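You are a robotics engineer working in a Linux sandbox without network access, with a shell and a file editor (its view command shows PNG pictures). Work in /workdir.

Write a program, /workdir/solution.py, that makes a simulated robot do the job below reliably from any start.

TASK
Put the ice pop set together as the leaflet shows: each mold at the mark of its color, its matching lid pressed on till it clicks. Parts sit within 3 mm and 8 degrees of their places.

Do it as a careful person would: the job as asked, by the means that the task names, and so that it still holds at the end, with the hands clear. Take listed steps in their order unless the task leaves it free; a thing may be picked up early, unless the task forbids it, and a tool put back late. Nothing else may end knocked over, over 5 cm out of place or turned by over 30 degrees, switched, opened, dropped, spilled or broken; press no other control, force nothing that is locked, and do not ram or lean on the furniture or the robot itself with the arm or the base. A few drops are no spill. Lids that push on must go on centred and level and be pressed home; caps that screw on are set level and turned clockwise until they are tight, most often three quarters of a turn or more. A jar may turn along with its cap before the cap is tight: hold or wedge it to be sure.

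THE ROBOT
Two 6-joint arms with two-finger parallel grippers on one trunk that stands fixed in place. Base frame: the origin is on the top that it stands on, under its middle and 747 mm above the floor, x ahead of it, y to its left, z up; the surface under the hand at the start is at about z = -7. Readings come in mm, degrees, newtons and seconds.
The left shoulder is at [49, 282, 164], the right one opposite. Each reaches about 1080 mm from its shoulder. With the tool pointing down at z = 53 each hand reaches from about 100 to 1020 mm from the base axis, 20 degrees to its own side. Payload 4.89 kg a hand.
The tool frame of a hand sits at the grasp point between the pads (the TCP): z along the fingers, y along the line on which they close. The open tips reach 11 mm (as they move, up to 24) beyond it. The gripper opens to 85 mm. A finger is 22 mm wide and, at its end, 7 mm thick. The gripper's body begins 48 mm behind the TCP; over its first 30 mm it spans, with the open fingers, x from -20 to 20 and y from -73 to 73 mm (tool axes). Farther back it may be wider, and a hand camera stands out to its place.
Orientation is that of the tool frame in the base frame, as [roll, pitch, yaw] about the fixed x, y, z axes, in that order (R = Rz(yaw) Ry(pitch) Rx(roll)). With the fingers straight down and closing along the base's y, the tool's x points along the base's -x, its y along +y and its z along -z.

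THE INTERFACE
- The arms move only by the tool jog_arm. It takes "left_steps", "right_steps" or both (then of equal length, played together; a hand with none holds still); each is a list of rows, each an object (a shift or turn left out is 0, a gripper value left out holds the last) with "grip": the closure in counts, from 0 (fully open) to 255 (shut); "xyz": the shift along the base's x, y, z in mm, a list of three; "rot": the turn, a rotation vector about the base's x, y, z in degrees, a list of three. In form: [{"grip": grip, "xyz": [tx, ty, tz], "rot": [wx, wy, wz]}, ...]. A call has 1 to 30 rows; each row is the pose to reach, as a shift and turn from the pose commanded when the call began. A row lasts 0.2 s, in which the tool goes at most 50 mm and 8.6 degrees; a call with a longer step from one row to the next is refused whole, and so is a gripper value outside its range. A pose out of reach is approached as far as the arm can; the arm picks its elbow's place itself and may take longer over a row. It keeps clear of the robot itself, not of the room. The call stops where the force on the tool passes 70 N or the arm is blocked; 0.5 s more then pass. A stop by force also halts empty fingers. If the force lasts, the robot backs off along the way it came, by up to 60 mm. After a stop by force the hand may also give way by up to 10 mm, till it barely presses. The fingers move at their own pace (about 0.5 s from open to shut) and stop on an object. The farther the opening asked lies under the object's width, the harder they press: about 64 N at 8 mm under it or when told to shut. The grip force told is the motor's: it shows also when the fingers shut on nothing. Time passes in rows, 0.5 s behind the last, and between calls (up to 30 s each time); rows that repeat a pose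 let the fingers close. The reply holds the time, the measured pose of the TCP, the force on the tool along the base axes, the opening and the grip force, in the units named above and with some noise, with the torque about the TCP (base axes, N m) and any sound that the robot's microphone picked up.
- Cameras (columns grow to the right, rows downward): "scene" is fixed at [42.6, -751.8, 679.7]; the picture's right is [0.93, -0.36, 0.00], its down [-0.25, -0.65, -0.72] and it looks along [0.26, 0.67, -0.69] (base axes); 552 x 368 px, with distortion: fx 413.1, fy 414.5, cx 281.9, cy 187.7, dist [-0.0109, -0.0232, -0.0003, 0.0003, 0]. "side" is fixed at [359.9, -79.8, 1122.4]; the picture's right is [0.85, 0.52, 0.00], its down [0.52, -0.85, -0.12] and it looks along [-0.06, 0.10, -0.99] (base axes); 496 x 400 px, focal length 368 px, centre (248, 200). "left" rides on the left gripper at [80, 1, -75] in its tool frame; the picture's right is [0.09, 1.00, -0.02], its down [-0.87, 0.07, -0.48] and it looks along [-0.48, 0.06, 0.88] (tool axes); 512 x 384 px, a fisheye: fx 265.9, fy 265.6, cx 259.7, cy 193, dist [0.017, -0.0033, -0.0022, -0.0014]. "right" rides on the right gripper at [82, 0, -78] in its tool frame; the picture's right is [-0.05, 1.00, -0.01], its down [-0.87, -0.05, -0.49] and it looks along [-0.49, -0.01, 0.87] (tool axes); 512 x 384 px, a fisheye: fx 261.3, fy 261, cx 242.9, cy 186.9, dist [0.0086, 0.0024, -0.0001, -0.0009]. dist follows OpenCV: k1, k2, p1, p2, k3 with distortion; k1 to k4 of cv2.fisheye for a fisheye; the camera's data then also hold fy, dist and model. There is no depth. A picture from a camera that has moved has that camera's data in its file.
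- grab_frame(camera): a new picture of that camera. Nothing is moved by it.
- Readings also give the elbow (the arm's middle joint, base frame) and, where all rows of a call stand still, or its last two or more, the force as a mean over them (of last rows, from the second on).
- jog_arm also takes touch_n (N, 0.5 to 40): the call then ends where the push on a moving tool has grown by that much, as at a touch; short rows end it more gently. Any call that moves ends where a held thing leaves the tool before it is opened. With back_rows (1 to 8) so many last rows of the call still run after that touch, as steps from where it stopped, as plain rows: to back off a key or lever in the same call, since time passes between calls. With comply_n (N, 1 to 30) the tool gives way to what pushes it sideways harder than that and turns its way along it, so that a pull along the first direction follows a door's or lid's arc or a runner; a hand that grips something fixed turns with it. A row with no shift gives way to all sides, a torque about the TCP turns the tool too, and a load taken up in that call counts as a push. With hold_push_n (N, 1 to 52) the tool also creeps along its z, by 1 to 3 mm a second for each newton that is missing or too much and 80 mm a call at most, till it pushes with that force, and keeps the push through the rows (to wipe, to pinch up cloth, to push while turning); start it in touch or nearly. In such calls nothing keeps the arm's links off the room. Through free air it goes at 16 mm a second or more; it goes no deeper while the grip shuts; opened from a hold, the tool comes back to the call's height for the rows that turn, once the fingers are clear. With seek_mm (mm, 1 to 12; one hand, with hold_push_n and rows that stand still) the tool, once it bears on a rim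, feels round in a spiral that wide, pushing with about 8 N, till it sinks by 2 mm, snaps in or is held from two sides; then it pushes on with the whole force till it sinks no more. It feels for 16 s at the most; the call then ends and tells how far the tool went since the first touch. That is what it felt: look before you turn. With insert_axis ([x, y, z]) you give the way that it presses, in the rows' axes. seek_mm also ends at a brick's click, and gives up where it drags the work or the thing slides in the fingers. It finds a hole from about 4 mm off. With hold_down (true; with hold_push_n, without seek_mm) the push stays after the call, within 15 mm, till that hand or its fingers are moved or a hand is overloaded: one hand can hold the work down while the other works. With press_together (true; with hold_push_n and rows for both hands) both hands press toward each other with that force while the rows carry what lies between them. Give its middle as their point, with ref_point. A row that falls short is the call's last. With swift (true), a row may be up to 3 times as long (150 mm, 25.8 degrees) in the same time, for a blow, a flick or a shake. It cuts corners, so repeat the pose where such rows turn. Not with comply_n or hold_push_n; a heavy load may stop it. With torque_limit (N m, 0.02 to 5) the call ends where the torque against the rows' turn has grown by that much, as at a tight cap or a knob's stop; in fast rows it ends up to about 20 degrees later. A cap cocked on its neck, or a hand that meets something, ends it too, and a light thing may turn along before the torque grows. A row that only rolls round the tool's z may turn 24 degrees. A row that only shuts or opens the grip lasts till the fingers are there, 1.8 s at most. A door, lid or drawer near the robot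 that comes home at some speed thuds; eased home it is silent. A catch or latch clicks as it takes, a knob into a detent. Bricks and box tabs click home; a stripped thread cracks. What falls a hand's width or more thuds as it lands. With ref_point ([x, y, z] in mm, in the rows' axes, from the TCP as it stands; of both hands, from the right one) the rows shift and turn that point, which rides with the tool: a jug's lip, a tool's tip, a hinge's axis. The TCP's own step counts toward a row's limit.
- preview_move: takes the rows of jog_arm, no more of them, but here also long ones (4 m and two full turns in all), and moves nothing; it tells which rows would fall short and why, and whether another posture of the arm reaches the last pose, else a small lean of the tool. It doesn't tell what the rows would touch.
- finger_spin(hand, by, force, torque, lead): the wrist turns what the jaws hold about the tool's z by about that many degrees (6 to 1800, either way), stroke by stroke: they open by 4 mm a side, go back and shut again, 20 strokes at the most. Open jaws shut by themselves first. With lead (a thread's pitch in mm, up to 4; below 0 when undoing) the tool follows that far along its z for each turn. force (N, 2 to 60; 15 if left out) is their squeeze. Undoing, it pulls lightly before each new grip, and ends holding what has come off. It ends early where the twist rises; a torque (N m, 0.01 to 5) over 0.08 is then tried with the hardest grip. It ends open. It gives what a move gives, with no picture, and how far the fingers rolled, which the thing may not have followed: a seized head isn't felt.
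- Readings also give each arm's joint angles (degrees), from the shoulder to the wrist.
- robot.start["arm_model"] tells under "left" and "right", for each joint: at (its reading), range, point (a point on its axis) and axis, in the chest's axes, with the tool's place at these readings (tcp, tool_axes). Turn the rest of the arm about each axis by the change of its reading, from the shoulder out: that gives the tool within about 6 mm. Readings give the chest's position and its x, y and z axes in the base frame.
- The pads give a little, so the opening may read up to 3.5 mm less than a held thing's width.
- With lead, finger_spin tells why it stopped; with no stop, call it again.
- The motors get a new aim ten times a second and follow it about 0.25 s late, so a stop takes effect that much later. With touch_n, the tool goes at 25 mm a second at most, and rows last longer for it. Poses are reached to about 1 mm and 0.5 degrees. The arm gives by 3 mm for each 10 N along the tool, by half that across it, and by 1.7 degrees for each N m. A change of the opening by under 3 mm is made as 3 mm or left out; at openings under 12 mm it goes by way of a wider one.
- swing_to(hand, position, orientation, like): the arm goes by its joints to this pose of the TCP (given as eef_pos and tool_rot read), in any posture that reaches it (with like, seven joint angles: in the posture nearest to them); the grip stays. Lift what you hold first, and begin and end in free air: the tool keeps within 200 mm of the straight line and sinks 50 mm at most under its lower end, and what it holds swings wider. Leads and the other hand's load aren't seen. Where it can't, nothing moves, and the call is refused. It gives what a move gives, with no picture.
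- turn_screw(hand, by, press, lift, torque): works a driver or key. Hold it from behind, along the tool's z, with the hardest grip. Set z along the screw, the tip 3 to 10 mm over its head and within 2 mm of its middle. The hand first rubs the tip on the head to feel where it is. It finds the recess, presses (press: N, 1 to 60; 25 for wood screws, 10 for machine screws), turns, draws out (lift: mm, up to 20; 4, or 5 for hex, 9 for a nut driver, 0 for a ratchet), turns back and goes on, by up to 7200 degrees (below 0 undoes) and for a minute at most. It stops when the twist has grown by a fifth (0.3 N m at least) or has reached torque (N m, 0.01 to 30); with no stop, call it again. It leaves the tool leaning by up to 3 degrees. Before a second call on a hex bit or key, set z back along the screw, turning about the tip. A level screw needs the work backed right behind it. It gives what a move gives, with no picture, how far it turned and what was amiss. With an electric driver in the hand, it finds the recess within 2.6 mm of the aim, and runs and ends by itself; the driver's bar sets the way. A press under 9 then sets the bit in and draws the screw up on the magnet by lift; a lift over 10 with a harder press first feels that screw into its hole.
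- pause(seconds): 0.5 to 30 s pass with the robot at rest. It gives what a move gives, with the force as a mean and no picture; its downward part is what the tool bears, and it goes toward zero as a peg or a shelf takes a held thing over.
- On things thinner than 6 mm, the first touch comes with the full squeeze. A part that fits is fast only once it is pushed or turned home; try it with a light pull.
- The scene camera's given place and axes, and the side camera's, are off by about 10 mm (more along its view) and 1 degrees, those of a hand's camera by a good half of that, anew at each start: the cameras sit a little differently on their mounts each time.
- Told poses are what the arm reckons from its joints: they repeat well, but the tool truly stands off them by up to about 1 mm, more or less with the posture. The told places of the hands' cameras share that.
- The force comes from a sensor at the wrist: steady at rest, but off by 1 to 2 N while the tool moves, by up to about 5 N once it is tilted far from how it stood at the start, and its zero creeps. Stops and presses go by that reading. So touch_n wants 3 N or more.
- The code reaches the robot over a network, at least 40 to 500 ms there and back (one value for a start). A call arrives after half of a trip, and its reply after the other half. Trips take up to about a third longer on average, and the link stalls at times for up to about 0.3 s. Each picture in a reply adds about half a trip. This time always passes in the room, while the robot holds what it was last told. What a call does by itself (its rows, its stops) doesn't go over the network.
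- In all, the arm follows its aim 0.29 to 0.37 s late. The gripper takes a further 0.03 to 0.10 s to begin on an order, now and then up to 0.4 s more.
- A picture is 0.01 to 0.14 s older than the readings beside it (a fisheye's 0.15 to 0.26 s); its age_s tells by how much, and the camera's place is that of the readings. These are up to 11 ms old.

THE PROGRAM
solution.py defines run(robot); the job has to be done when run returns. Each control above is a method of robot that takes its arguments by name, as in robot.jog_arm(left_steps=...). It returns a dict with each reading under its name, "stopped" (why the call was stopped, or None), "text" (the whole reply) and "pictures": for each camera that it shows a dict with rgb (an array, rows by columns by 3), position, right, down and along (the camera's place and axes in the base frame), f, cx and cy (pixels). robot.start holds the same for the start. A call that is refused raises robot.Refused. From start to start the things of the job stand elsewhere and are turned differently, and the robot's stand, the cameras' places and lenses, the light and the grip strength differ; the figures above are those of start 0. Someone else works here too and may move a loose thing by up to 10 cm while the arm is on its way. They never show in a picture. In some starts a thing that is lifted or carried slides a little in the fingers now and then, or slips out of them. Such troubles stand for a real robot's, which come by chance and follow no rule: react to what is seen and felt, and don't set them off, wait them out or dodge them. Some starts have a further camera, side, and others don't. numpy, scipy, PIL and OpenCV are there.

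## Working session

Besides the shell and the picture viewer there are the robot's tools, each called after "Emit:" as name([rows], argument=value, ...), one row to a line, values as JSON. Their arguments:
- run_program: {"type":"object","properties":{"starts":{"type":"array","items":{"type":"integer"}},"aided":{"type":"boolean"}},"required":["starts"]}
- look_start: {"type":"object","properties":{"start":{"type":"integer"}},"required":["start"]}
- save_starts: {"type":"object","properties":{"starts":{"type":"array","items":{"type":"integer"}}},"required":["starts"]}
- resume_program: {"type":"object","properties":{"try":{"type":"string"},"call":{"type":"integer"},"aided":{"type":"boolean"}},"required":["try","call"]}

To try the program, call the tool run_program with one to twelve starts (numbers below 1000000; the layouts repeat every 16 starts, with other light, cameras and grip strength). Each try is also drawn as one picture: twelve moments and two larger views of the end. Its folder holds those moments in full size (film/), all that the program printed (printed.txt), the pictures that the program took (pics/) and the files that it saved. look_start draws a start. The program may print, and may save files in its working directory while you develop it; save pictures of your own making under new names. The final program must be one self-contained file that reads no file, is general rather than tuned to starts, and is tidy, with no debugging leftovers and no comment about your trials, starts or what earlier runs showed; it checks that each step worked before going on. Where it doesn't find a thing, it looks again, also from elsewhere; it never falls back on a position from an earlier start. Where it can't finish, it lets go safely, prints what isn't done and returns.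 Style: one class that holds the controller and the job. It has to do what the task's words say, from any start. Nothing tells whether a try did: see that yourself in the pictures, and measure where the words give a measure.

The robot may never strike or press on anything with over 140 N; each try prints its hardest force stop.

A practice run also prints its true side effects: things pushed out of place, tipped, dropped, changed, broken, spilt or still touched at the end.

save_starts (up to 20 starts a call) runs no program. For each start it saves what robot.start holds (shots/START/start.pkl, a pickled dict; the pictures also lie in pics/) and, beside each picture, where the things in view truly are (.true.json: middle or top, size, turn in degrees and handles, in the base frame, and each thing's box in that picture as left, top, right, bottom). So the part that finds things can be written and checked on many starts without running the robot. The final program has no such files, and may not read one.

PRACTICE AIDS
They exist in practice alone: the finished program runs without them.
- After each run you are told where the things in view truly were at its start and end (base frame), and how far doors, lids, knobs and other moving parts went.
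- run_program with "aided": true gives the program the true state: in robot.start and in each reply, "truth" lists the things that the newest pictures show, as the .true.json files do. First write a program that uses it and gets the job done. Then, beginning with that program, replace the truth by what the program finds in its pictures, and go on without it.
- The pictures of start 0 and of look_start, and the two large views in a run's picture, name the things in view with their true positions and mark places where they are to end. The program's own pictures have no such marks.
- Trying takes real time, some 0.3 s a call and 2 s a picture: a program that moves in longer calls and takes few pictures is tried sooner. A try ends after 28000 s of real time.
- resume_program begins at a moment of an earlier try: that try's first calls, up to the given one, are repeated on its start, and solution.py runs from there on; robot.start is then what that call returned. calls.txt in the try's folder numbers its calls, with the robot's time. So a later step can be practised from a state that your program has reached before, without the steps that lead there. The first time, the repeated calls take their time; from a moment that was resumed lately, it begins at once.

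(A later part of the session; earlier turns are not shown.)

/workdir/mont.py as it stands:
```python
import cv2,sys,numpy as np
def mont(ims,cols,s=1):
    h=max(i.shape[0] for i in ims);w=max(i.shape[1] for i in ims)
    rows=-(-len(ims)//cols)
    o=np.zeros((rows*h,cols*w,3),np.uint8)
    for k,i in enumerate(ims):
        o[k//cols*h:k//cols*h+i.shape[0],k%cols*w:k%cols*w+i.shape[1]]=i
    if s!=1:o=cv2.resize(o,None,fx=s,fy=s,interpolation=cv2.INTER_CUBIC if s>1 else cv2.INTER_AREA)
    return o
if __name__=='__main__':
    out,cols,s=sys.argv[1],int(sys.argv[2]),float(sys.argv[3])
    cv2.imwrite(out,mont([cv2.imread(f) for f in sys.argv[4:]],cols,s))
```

```bash
cd /workdir; cat > base.py <<'E'
import numpy as np, pickle
from scipy.spatial.transform import Rotation as Rot
DOWN = np.array([[-1.,0,0],[0,1,0],[0,0,-1]])
def rv(v): return Rot.from_rotvec(np.radians(v)).as_matrix()
def Rz(a): return rv([0,0,a])
def Ry(a): return rv([0,a,0])
def Rx(a): return rv([a,0,0])
class B:
    def __init__(s, robot):
        s.r=robot; s.last=robot.start; s.shots=[]
    def pose(s,h):
        return np.array(s.last[h+'_eef_pos']), Rot.from_euler('xyz',s.last[h+'_tool_rot'],degrees=True).as_matrix()
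    def move(s,h,p=None,R=None,grip=None,step=45,**kw):
        p0,R0=s.pose(h)
        p=p0 if p is None else np.array(p,float); R=R0 if R is None else R
        d=p-p0; w=np.degrees(Rot.from_matrix(R@R0.T).as_rotvec())
        n=int(max(1,np.ceil(np.linalg.norm(d)/step),np.ceil(np.linalg.norm(w)/8)))
        rows=[{'xyz':list(d*(i+1)/n),'rot':list(w*(i+1)/n)} for i in range(n)]
        if grip is not None: rows[0]['grip']=grip
        s.last=s.r.jog_arm(**{h+'_steps':rows},**kw)
        print(h,'->',np.round(p,1),s.last[h+'_eef_pos'],s.last[h+'_tool_rot'],s.last[h+'_joint angles'],s.last['stopped'],s.last[h+'_wrist_force'],s.last[h+'_width'],list(s.last.get('pictures',{})))
        return s.last
    def shot(s,c,name=''):
        r=s.r.grab_frame(camera=c)
        p=r['pictures'][c]; p=dict(p); p['name']=name; p['truth']=r.get('truth'); p['read']={k:v for k,v in s.last.items() if k not in('pictures','truth')}
        s.shots.append(p); return r
    def look(s,h,target,dist,az,el,name=''):
        """camera looks at target from dist; az: heading of view, el: degrees below horizontal"""
        R=Rz(az)@Ry(-(90-el)+29)@DOWN
        a=Rz(az)@np.array([np.cos(np.radians(el)),0,-np.sin(np.radians(el))])
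        c=np.array(target)-dist*a
        s.move(h,c-R@np.array([81,0,-77]),R)
        return s.shot(h,name)
    def save(s): pickle.dump(s.shots,open('shots.pkl','wb'))
E
cat base.py - > solution.py <<'E'
def run(robot):
    b=B(robot)
    print([a for a in dir(robot) if not a.startswith('_')])
    r=b.move('left',[480,200,330]); print(r['text']); print(r.keys())
    r=b.look('left',[660,60,125],300,12,35); print(r['text']); print(r.keys())
    c=np.array([660,60,125]); u=np.array([-0.208,0.978,0]); up=np.array([0.55,0.117,0.82])
    for a in (140,45,-45,-140):
        b.look('left',c+a*u+45*up,190,12,35)
    for a in (-140,-45,45,140):
        b.look('left',c+a*u-65*up,190,12,50)
    b.move('left',[400,100,200],DOWN)
    b.look('left',[456,69,10],250,0,90)
    b.look('left',[456,69,10],250,0,50)
    b.look('left',[456,69,10],250,-64,50)
    b.look('left',[286,-5,30],280,0,90)
    b.look('left',[286,-5,30],280,-71,50)
    b.look('left',[346,216,8],180,0,90)
    b.look('left',[346,216,8],180,0,55)
    b.look('left',[346,216,8],180,-77,55)
    b.look('left',[280,300,8],400,0,90)
    b.move('right',[450,-300,300])
    b.look('right',[511,-242,12],180,0,90)
    b.look('right',[511,-242,12],180,16,55)
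    b.look('right',[432,-420,12],180,46,55)
    b.move('right',[450,-300,200])
    b.look('right',[310,-232,70],180,11,55)
    b.look('right',[310,-232,70],180,100,55)
    b.look('right',[310,-232,70],180,11,90)
    b.look('right',[350,-320,0],450,0,90)
    b.save()
E
```

```text
(no output)
```

Emit:
run_program(starts=[0], aided=true)

```text
start 0: the program ran to its end; ended at 61 s after 54 calls; force stops 0; side effects: none; picture: runs/002_start0/film.png
truly, at the start (base frame, mm): ice pop stand middle [286.0, -5.0, 29.0], turned -71.0 degrees; mold frame middle [456.0, 69.0, 13.0], turned -64.0 degrees; ice pop mold middle [218.0, 254.0, 8.0], turned -89.0 degrees; ice pop mold middle [156.0, 163.0, 8.0], turned -113.0 degrees; ice pop mold middle [185.0, 371.0, 8.0], turned -84.0 degrees; ice pop mold middle [316.0, 443.0, 8.0], turned -63.0 degrees; ice pop mold middle [346.0, 216.0, 8.0], turned -77.0 degrees; ice pop mold middle [341.0, 310.0, 8.0], turned -90.0 degrees; stick lid middle [432.0, -420.0, 12.0], turned 136.0 degrees; stick lid middle [511.0, -242.0, 12.0], turned 16.0 degrees; stick lid middle [310.0, -232.0, 51.0], turned 101.0 degrees; stick lid middle [216.0, -438.0, 12.0], turned 147.0 degrees; stick lid middle [612.0, -295.0, 12.0], turned -55.0 degrees; stick lid middle [249.0, -243.0, 51.0], turned 101.0 degrees; ice pop set leaflet middle [673.0, 63.0, 124.0], turned -78.0 degrees; drying block middle [318.0, -275.0, 22.0], turned -79.0 degrees
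truly, at the end (base frame, mm): ice pop stand middle [286.0, -5.0, 29.0], turned -71.0 degrees; mold frame middle [456.0, 69.0, 13.0], turned -64.0 degrees; ice pop mold middle [218.0, 254.0, 8.0], turned -89.0 degrees; ice pop mold middle [156.0, 163.0, 8.0], turned -113.0 degrees; ice pop mold middle [185.0, 371.0, 8.0], turned -84.0 degrees; ice pop mold middle [316.0, 443.0, 8.0], turned -63.0 degrees; ice pop mold middle [346.0, 216.0, 8.0], turned -77.0 degrees; ice pop mold middle [341.0, 310.0, 8.0], turned -90.0 degrees; stick lid middle [432.0, -420.0, 12.0], turned 136.0 degrees; stick lid middle [511.0, -242.0, 12.0], turned 16.0 degrees; stick lid middle [310.0, -232.0, 51.0], turned 101.0 degrees; stick lid middle [216.0, -438.0, 12.0], turned 147.0 degrees; stick lid middle [612.0, -295.0, 12.0], turned -55.0 degrees; stick lid middle [249.0, -243.0, 51.0], turned 101.0 degrees; drying block middle [318.0, -275.0, 22.0], turned -79.0 degrees
ft -> [389.5  69.  141.4] [389.9, 68.6, 142.0] [179.5, 11.1, 179.9] [34.1, 1.8, 0.0, 123.2, 134.0, 96.6, 33.5] None [-0.3, 1.2, 0.4] 85.2 []
left -> [426.9 128.8 141.4] [427.0, 129.1, 141.4] [-179.9, 11.1, 116.0] [17.4, -2.2, 0.0, 126.9, 132.3, 81.9, -46.1] None [-0.2, 0.8, 0.2] 85.2 []
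left -> [319.5  -5.  203.4] [319.4, -5.6, 204.0] [179.9, -28.8, -179.7] [34.9, 12.0, 0.0, 96.3, 84.0, 74.0, 31.7] None [0.3, -0.7, -1.8] 85.2 []
left -> [258.1  76.1 184.4] [258.0, 76.3, 183.3] [180.0, 10.8, 108.8] [36.3, -17.7, 0.0, 132.3, 123.5, 83.8, -34.5] None [0.1, 0.4, 1.0] 85.2 []
left -> [379.5 216.   81.4] [379.3, 216.0, 81.3] [-180.0, -29.1, 180.0] [8.8, 9.1, 0.0, 119.1, 99.4, 85.6, 7.8] None [0.2, -1.1, -1.0] 85.2 []
left -> [331.4 216.   87.3] [331.5, 215.9, 87.5] [-179.7, 6.1, 179.8] [14.7, -14.3, 0.0, 145.5, 137.2, 91.2, 14.4] None [0.4, 0.8, 0.3] 85.2 []
left -> [342.7 230.3  87.3] [343.4, 230.3, 87.4] [179.8, 6.0, 103.2] [6.3, -14.8, 0.0, 144.5, 132.0, 84.4, -70.4] None [-0.1, 0.9, 0.4] 85.2 []
left -> [313.5 300.  301.4] [313.3, 300.0, 301.9] [179.9, -28.8, 179.8] [-2.1, -15.6, 0.0, 107.3, 62.9, 91.1, -2.0] None [0.0, -1.1, -1.4] 85.2 []
right -> [ 450. -300.  300.] [449.8, -299.5, 299.7] [180.0, 0.2, -180.0] [-2.0, -14.5, 0.0, 109.5, 95.2, 90.0, -2.0] None [0.1, -0.1, 0.1] 85.2 []
right -> [ 544.5 -242.    85.4] [545.2, -242.0, 85.0] [-179.9, -29.3, -179.9] [4.2, 26.6, 0.0, 93.9, 91.3, 88.1, 3.6] None [-0.5, 0.8, 0.8] 85.2 []
right -> [ 496.9 -246.    91.3] [496.5, -246.7, 92.2] [179.9, 6.4, -164.0] [4.3, 4.6, 0.0, 128.0, 138.9, 88.6, -11.6] None [0.2, 0.0, 0.1] 85.2 []
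right -> [ 421.8 -430.5   91.3] [421.5, -430.4, 91.0] [180.0, 6.1, -134.1] [-27.7, -11.2, 0.0, 141.2, 131.8, 84.1, -73.4] None [-0.1, 0.0, 0.1] 85.2 []
right -> [ 450. -300.  200.] [450.0, -300.2, 200.3] [-179.9, 5.7, -134.1] [-4.8, -13.9, 0.0, 125.1, 114.9, 85.6, -50.6] None [0.1, -0.6, 0.3] 85.2 []
right -> [ 295.6 -234.8  149.3] [295.6, -235.4, 148.6] [179.6, 6.1, -169.1] [11.2, -31.3, 0.0, 143.6, 118.4, 89.6, 0.3] None [0.3, -0.6, 0.2] 85.2 []
right -> [ 312.5 -246.4  149.3] [312.5, -245.9, 149.5] [-179.9, 6.0, -80.0] [3.3, -27.8, 0.0, 140.1, 111.7, 84.1, -96.7] None [-0.7, 0.4, 0.4] 85.2 []
right -> [ 342.9 -225.6  143.4] [343.1, -225.1, 143.6] [-179.9, -28.9, -169.1] [11.4, 0.0, 0.0, 118.2, 89.3, 89.8, 0.5] None [-0.2, 0.4, 0.4] 85.2 []
right -> [ 383.5 -320.   343.4] [383.5, -320.3, 343.9] [179.9, -29.0, -179.9] [-4.5, -6.4, 0.0, 93.9, 58.5, 92.1, -4.1] None [0.1, 0.7, 0.4] 85.2 []
```

```bash
cd /workdir; ls runs runs/002_start0 runs/002_start0/pics | head -40; head -c 3000 runs/002_start0/printed.txt; head -20 runs/002_start0/calls.txt | cut -c1-200
cat > vs.py <<'E'
import pickle,sys,cv2
from mont import mont
S=pickle.load(open(sys.argv[1]+'/shots.pkl','rb'))
cv2.imwrite(sys.argv[2],mont([S[int(i)]['rgb'][:,:,::-1] if not i.endswith('r') else None for i in sys.argv[5:]] if not sys.argv[5].endswith('r') else [S[int(i.rstrip('r'))]['rgb'][::-1,::-1,::-1] for i in sys.argv[5:]],int(sys.argv[3]),float(sys.argv[4])))
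E
python3 vs.py runs/002_start0 v/a.png 2 1.8 0r 1 2 4; python3 vs.py runs/002_start0 v/b.png 2 1.8 5r 6 7 8
```

```text
runs:
002_start0

runs/002_start0:
calls.txt
film
film.png
pics
printed.txt
shots.pkl
solution.py

runs/002_start0/pics:
000_left.json
000_left.png
000_right.json
000_right.png
000_scene.json
000_scene.png
000_side.json
000_side.png
003_left.json
003_left.png
006_left.json
006_left.png
008_left.json
008_left.png
010_left.json
010_left.png
012_left.json
012_left.png
015_left.json
015_left.png
017_left.json
017_left.png
019_left.json
019_left.png
021_left.json
021_left.png
025_left.json
['Refused', 'start']
left -> [480. 200. 330.] [479.2, 200.0, 330.5] [179.9, 0.1, -180.0] [11.3, -5.1, 0.0, 97.3, 92.3, 90.1, 11.3] None [0.1, 1.0, 0.2] 85.2 []
time: 1.7
left_eef_pos: [479.2, 200.0, 330.5]
left_tool_rot: [179.9, 0.1, -180.0]
left_wrist_force: [0.1, 1.0, 0.2]
left_moment: [-0.15, 0.02, 0.01]
left_width: 85.2
left_grasp_force: 0.2
left_joint angles: [11.3, -5.1, 0.0, 97.3, 92.3, 90.1, 11.3]
left_elbow: [21.1, 420.8, 587.0]
right_eef_pos: [567.2, -308.0, 337.7]
right_tool_rot: [180.0, 0.0, -180.0]
right_wrist_force: [0.2, 0.2, -0.1]
right_moment: [-0.03, 0.03, 0.0]
right_width: 85.2
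right_grasp_force: 0.1
right_joint angles: [-2.5, 1.3, 0.0, 90.1, 91.4, 90.0, -2.5]
right_elbow: [70.2, -412.9, 589.0]
left joints allow a turn about the tool's z of: [180.0, -160.0]
chest position: [0.1, 0.1, 163.9]
chest axes: [[1.0, 0.0001, 0.0], [-0.0001, 1.0, 0.0], [0.0, 0.0, 1.0]]
dict_keys(['stopped', 'text', 'time', 'left_eef_pos', 'left_tool_rot', 'left_wrist_force', 'left_moment', 'left_width', 'left_grasp_force', 'left_joint angles', 'left_elbow', 'right_eef_pos', 'right_tool_rot', 'right_wrist_force', 'right_moment', 'right_width', 'right_grasp_force', 'right_joint angles', 'right_elbow', "left joints allow a turn about the tool's z of", 'chest position', 'chest axes', 'truth', 'pictures'])
left -> [523.9  31.1 263.4] [524.3, 31.1, 263.0] [-179.8, 25.6, -167.9] [34.4, 9.1, 0.0, 100.9, 128.4, 108.1, 43.5] None [-0.7, 1.8, 1.9] 85.2 []
taken
dict_keys(['stopped', 'text', 'taken', 'truth', 'pictures'])
left -> [607.6 192.  237.2] [607.9, 192.0, 237.2] [179.9, 26.0, -168.1] [14.2, 6.5, 0.0, 109.4, 139.5, 101.2, 23.8] None [-0.8, -0.4, 1.5] 85.2 []
left -> [627.4  99.1 237.2] [627.2, 98.6, 236.8] [179.6, 26.0, -168.1] [23.2, 15.0, 0.0, 98.6, 135.1, 105.0, 32.4] None [-0.3, -0.5, 1.3] 85.2 []
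left -> [646.1  11.1 237.2] [645.9, 11.2, 237.9] [180.0, 26.5, -168.0] [29.9, 23.5, 0.0, 86.5, 130.3, 107.4, 38.9] None [-1.3, 0.4, 1.8] 85.2 []
left -> [665.9 -81.9 237.2] [666.3, -81.6, 237.0] [-179.6, 25.8, -167.6] [35.4, 33.9, 0.0, 69.8, 122.0, 108.5, 44.8] None [-0.8, 0.4, 1.5] 85.2 []
left -> [626.1 -90.3 157.1] [626.5, -90.3, 157.4] [-179.9, 11.2, -168.2] [34.4, 36.4, 0.0, 72.2, 116.4, 98.0, 45.6] None [-0.9, 0.8, 1.2] 85.2 []
left -> [606.3   2.6 157.1] [605.6, 3.4, 157.2] [-180.0, 10.8, -168.3] [28.6, 26.4, 0.0, 88.3, 123.0, 96.9, 39.8] None [-0.1, 0.4, 0.9] 85.2 []
left -> [587.6  90.6 157.1] [587.7, 90.0, 156.5] [-180.0, 10.7, -167.8] [22.0, 18.2, 0.0, 100.5, 127.7, 96.0, 33.6] None [-0.4, 0.0, 1.4] 85.2 []
left -> [567.8 183.5 157.1] [567.6, 183.4, 157.4] [-179.7, 11.1, -167.8] [13.1, 9.9, 0.0, 111.7, 131.8, 94.5, 24.9] None [0.6, -0.2, 1.5] 85.2 []
left -> [400. 100. 200.] [400.6, 99.8, 200.2] [179.8, 0.4, 179.9] [26.8, -2.2, 0.0, 114.2, 112.3, 90.4, 26.7] None [0.3, 1.2, 0.7] 85.2 []
left -> [489.5  69.  153.4] [488.9, 69.5, 152.7] [-180.0, -29.4, -179.9] [20.7, 25.2, 0.0, 85.5, 82.9, 80.0, 18.3] None [0.5, -0.5, -0.6] 85.2 []
left -> [389.5  69.1 1.7 s jog_arm
2 3.6 s jog_arm
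3 3.8 s grab_frame
4 5.6 s jog_arm
5 5.7 s grab_frame
6 7.1 s jog_arm
7 7.2 s grab_frame
8 8.5 s jog_arm
9 8.7 s grab_frame
10 10.2 s jog_arm
11 10.4 s grab_frame
12 11.6 s jog_arm
13 11.7 s grab_frame
14 13.1 s jog_arm
15 13.2 s grab_frame
16 14.4 s jog_arm
17 14.5 s grab_frame
18 15.9 s jog_arm
19 16.0 s grab_frame
20 17.8 s jog_arm
```

View /workdir/v/a.png

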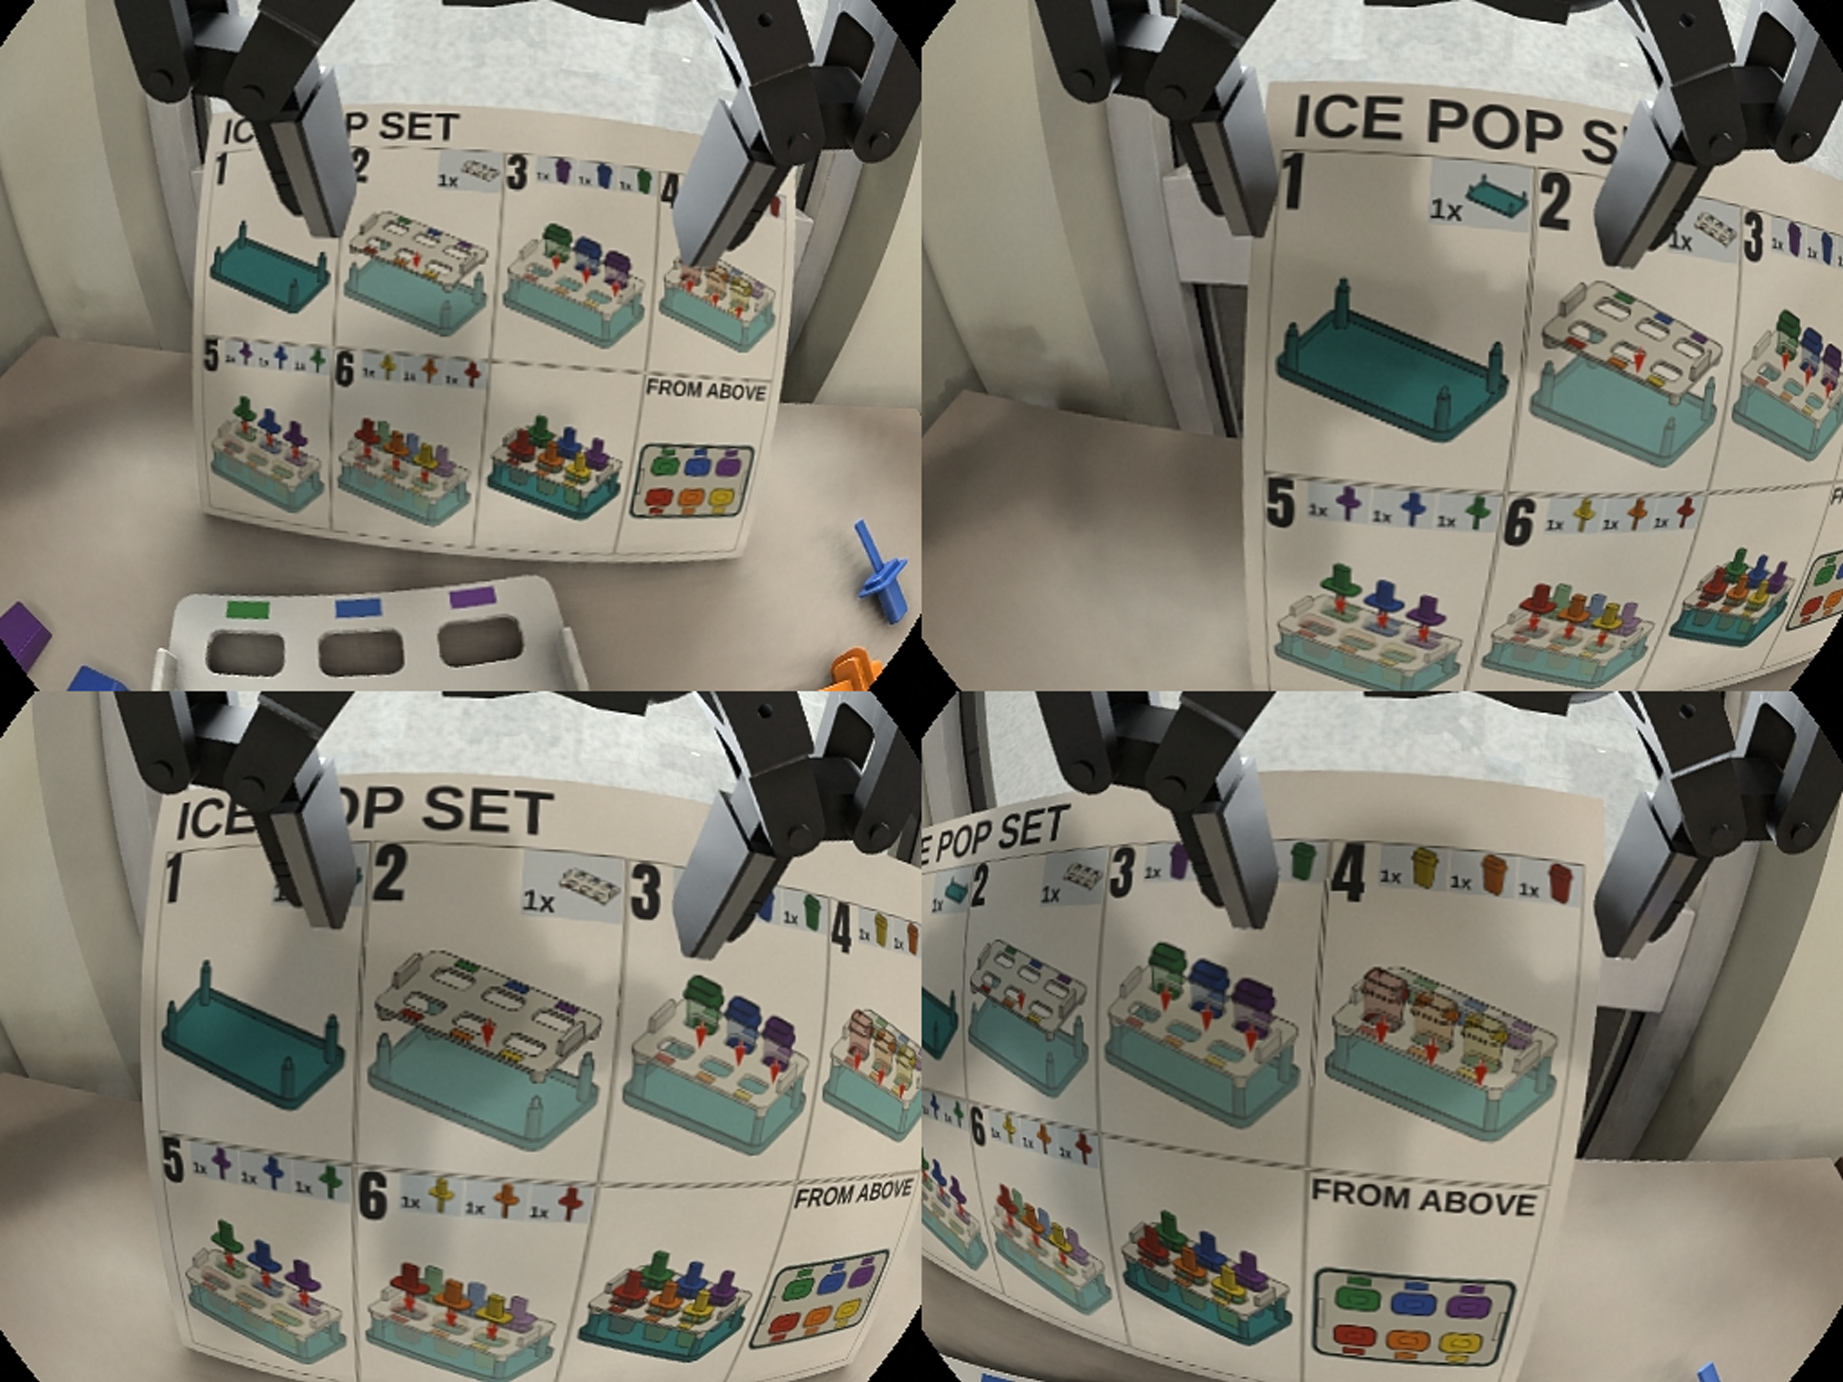

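View /workdir/v/b.png

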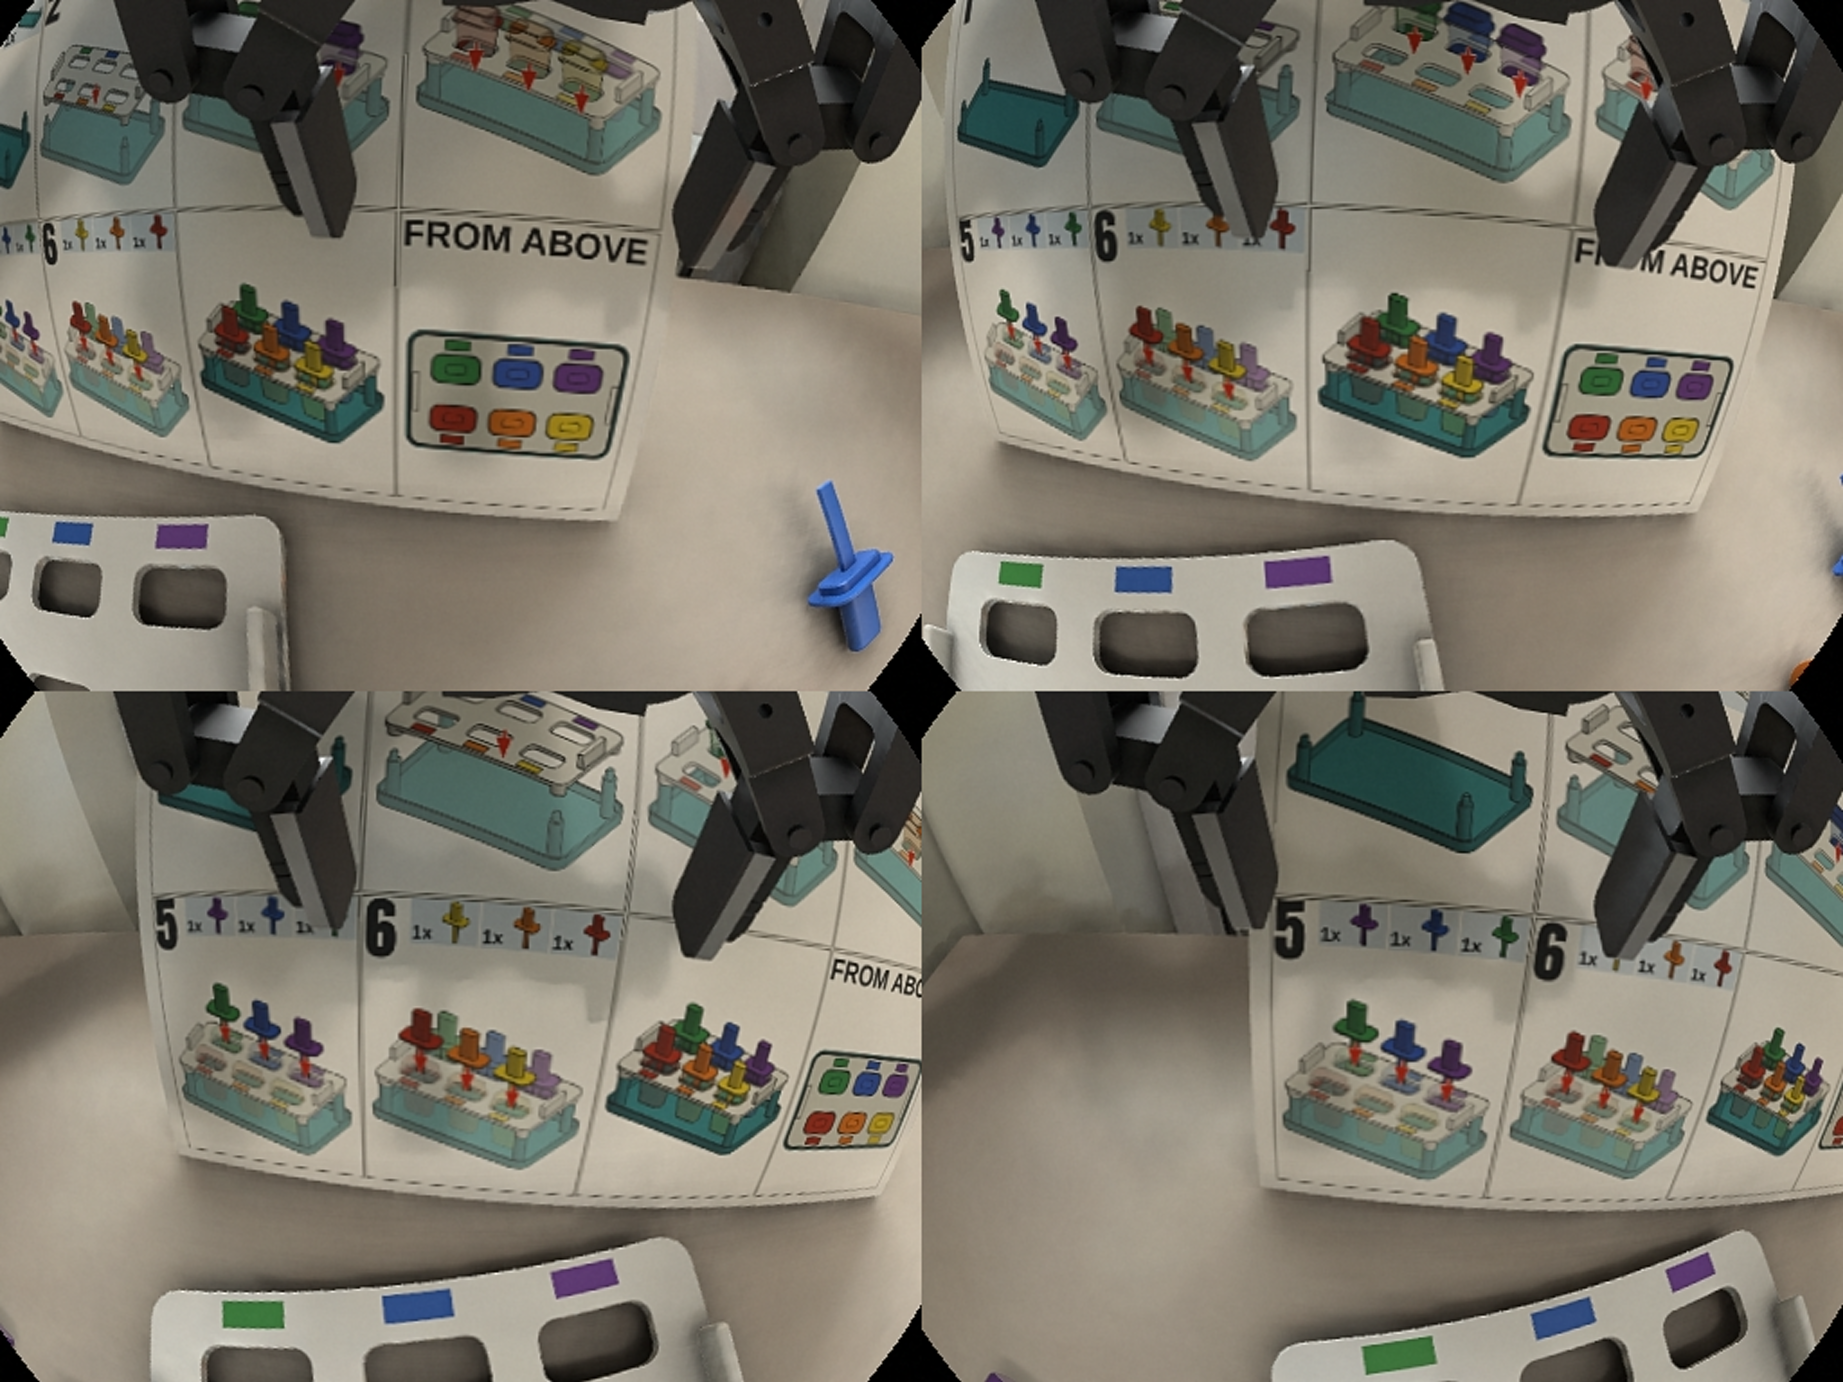

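```bash
cd /workdir; python3 vs.py runs/002_start0 v/a.png 3 1.3 9r 10 11 12 13 14 15 16 17; python3 vs.py runs/002_start0 v/b.png 3 1.3 18r 19 20 21 22 23 24
```

```text
(no output)
```

View /workdir/v/a.png

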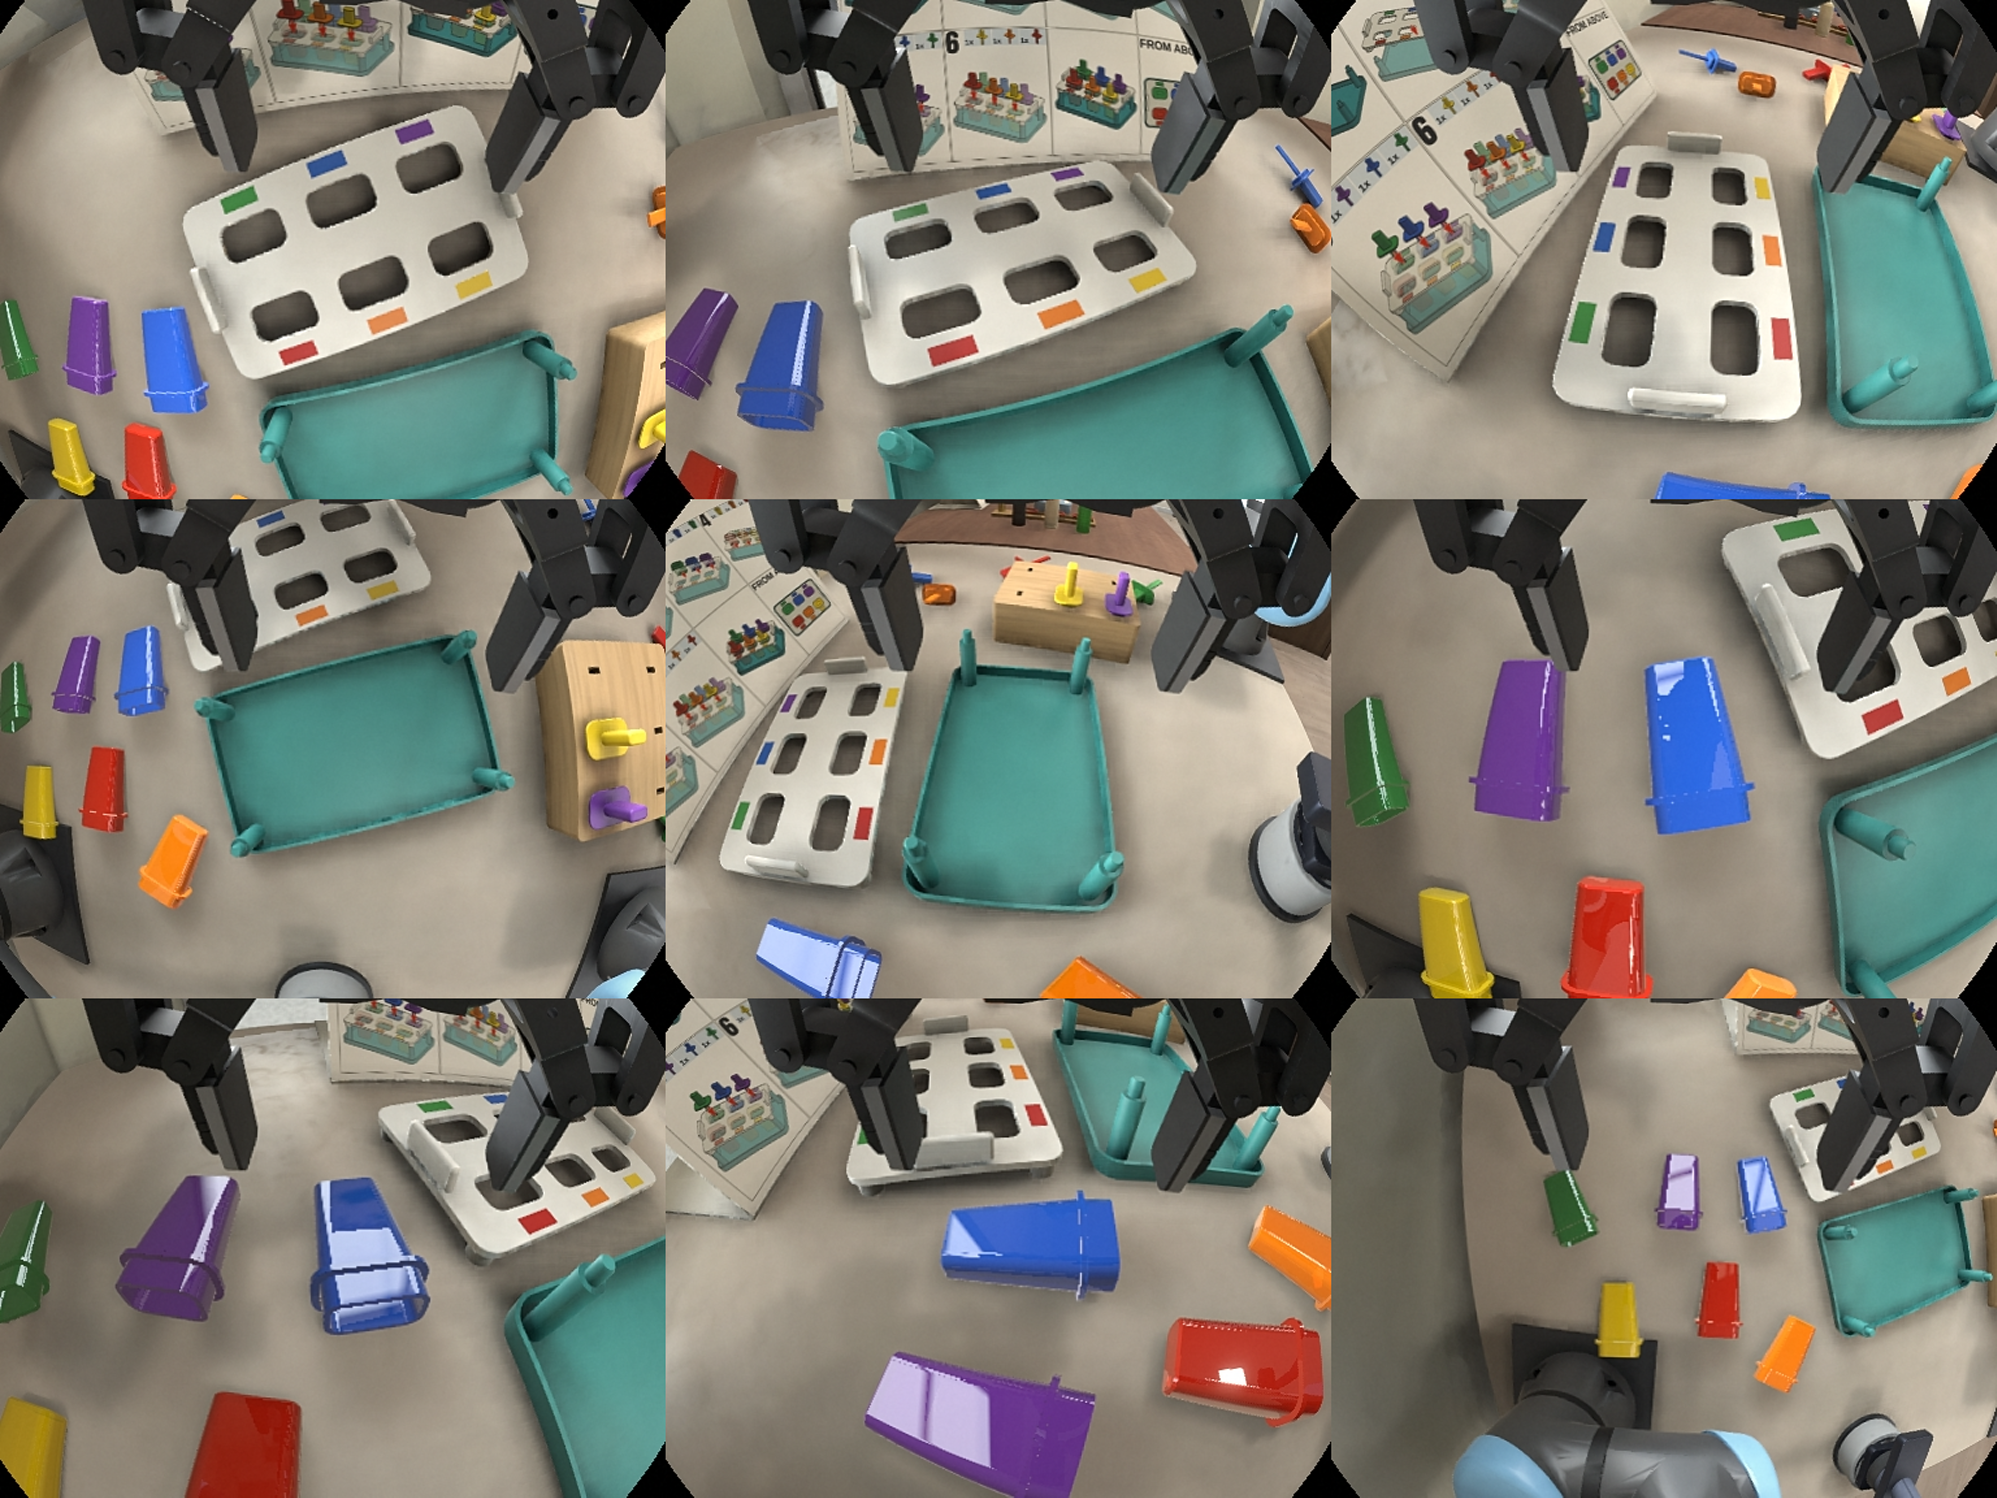

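View /workdir/v/b.png

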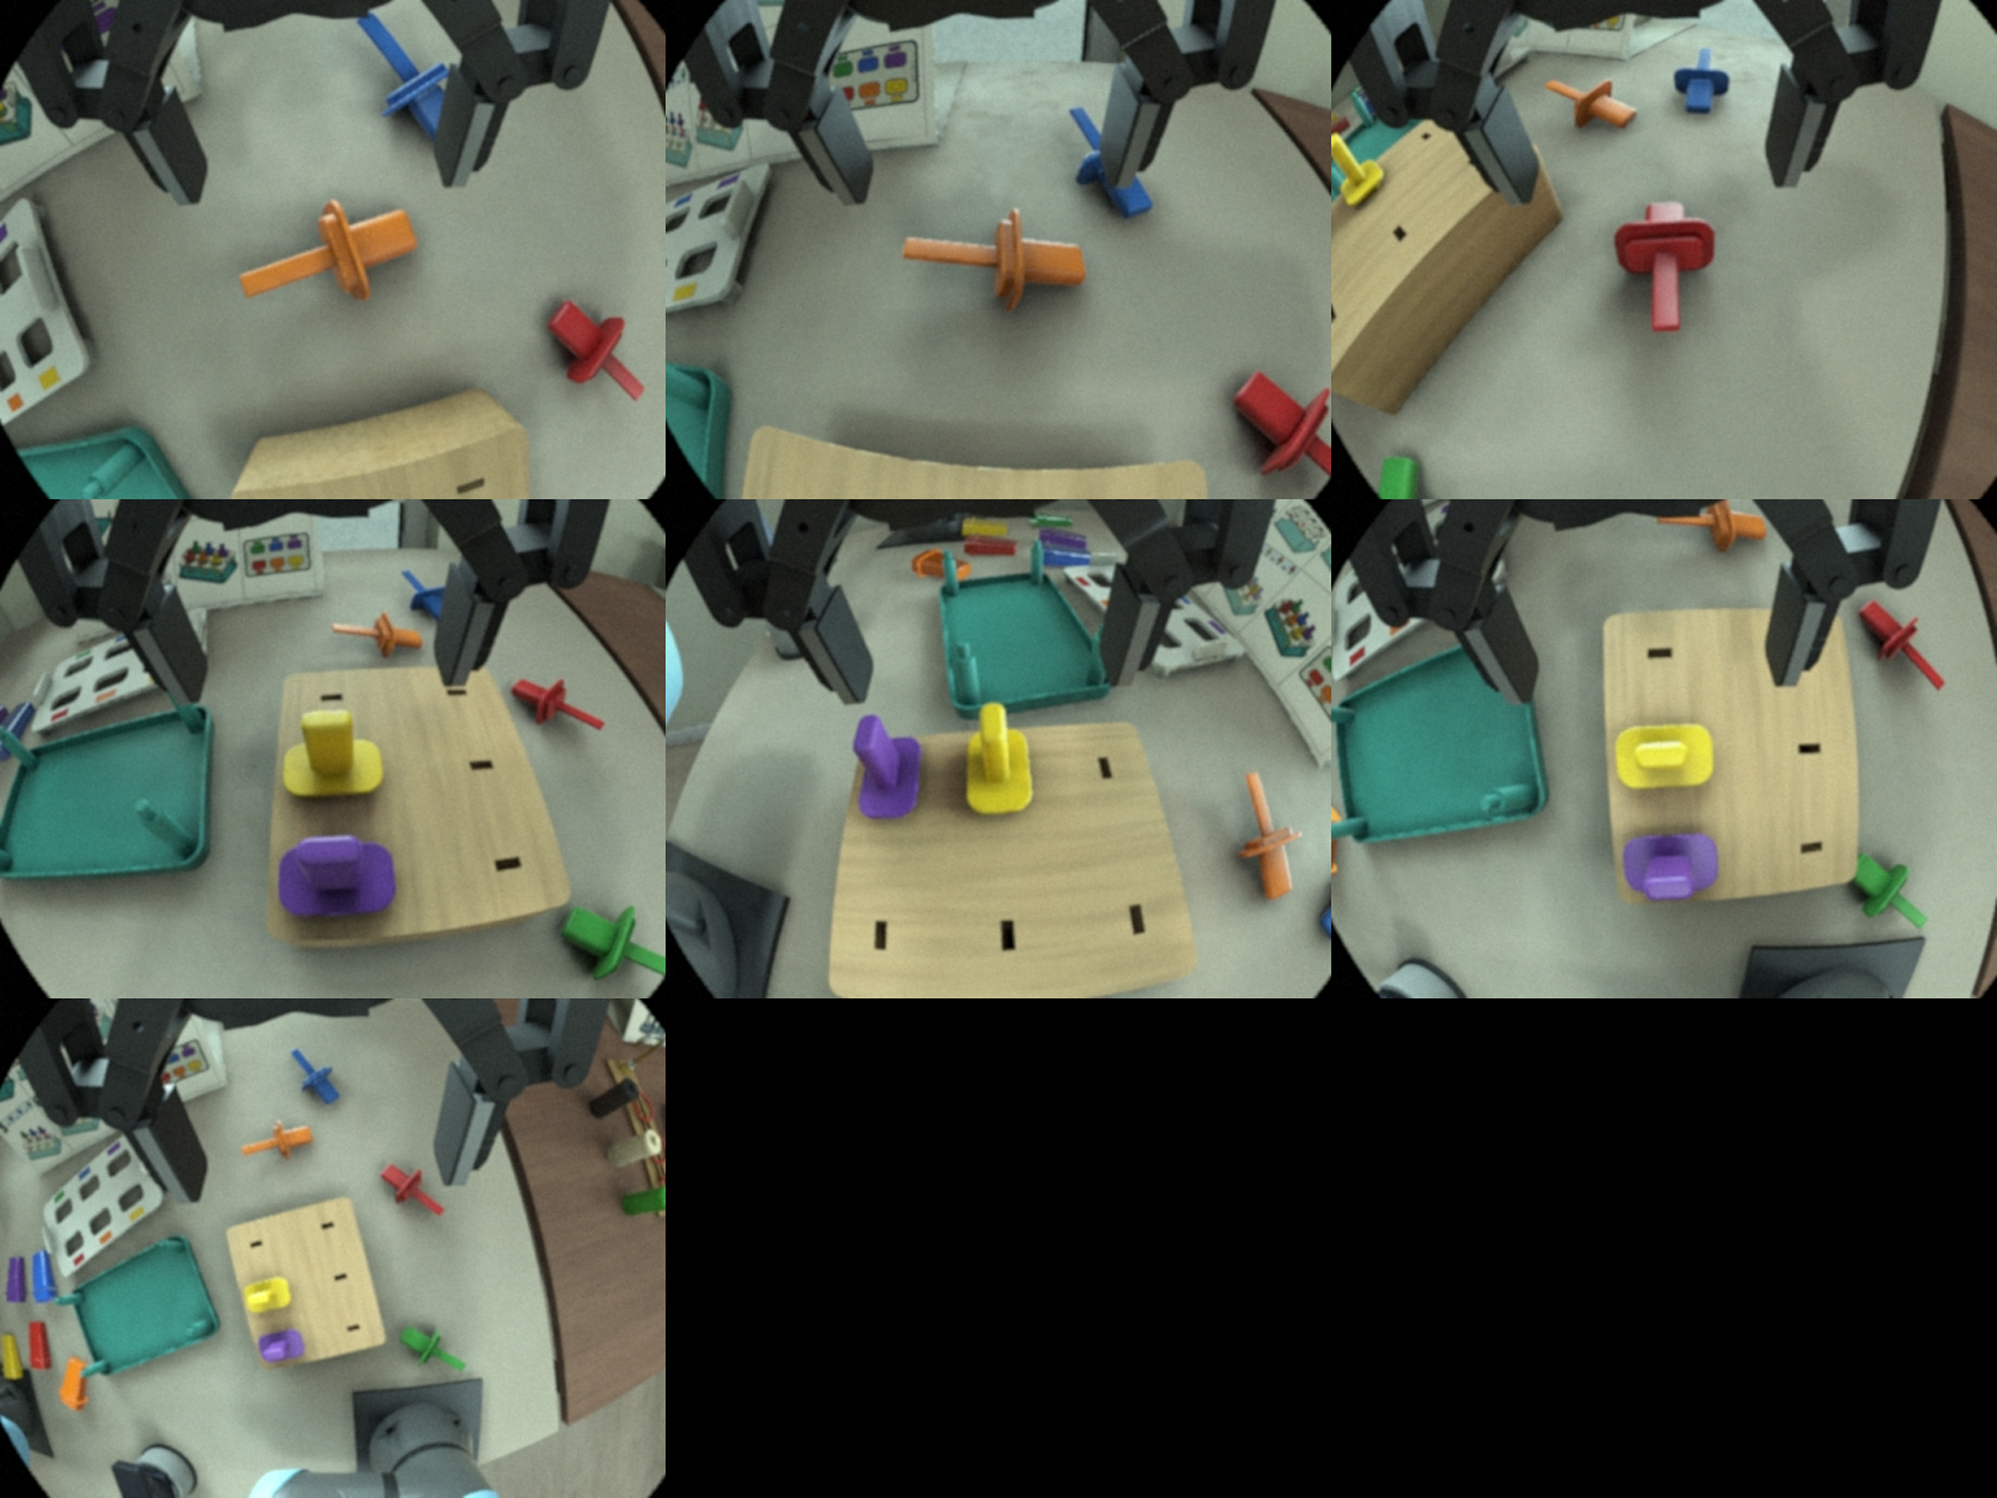

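Emit:
save_starts(starts=[16,18,30,34,46,1002,50014,777,4242,99999,123456,31337])

```text
shots/16: start.pkl, pics/000_scene.true.json, pics/000_right.true.json, pics/000_left.true.json, pics/000_side.true.json
shots/18: start.pkl, pics/000_scene.true.json, pics/000_right.true.json, pics/000_left.true.json, pics/000_side.true.json
shots/30: start.pkl, pics/000_scene.true.json, pics/000_right.true.json, pics/000_left.true.json, pics/000_side.true.json
shots/34: start.pkl, pics/000_scene.true.json, pics/000_right.true.json, pics/000_left.true.json, pics/000_side.true.json
shots/46: start.pkl, pics/000_scene.true.json, pics/000_right.true.json, pics/000_left.true.json, pics/000_side.true.json
shots/1002: start.pkl, pics/000_scene.true.json, pics/000_right.true.json, pics/000_left.true.json, pics/000_side.true.json
shots/50014: start.pkl, pics/000_scene.true.json, pics/000_right.true.json, pics/000_left.true.json, pics/000_side.true.json
shots/777: start.pkl, pics/000_scene.true.json, pics/000_right.true.json, pics/000_left.true.json, pics/000_side.true.json
shots/4242: start.pkl, pics/000_scene.true.json, pics/000_right.true.json, pics/000_left.true.json, pics/000_side.true.json
shots/99999: start.pkl, pics/000_scene.true.json, pics/000_right.true.json, pics/000_left.true.json, pics/000_side.true.json
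shots/123456: start.pkl, pics/000_scene.true.json, pics/000_right.true.json, pics/000_left.true.json, pics/000_side.true.json
start 31337: the simulator could not run this start; take another
```

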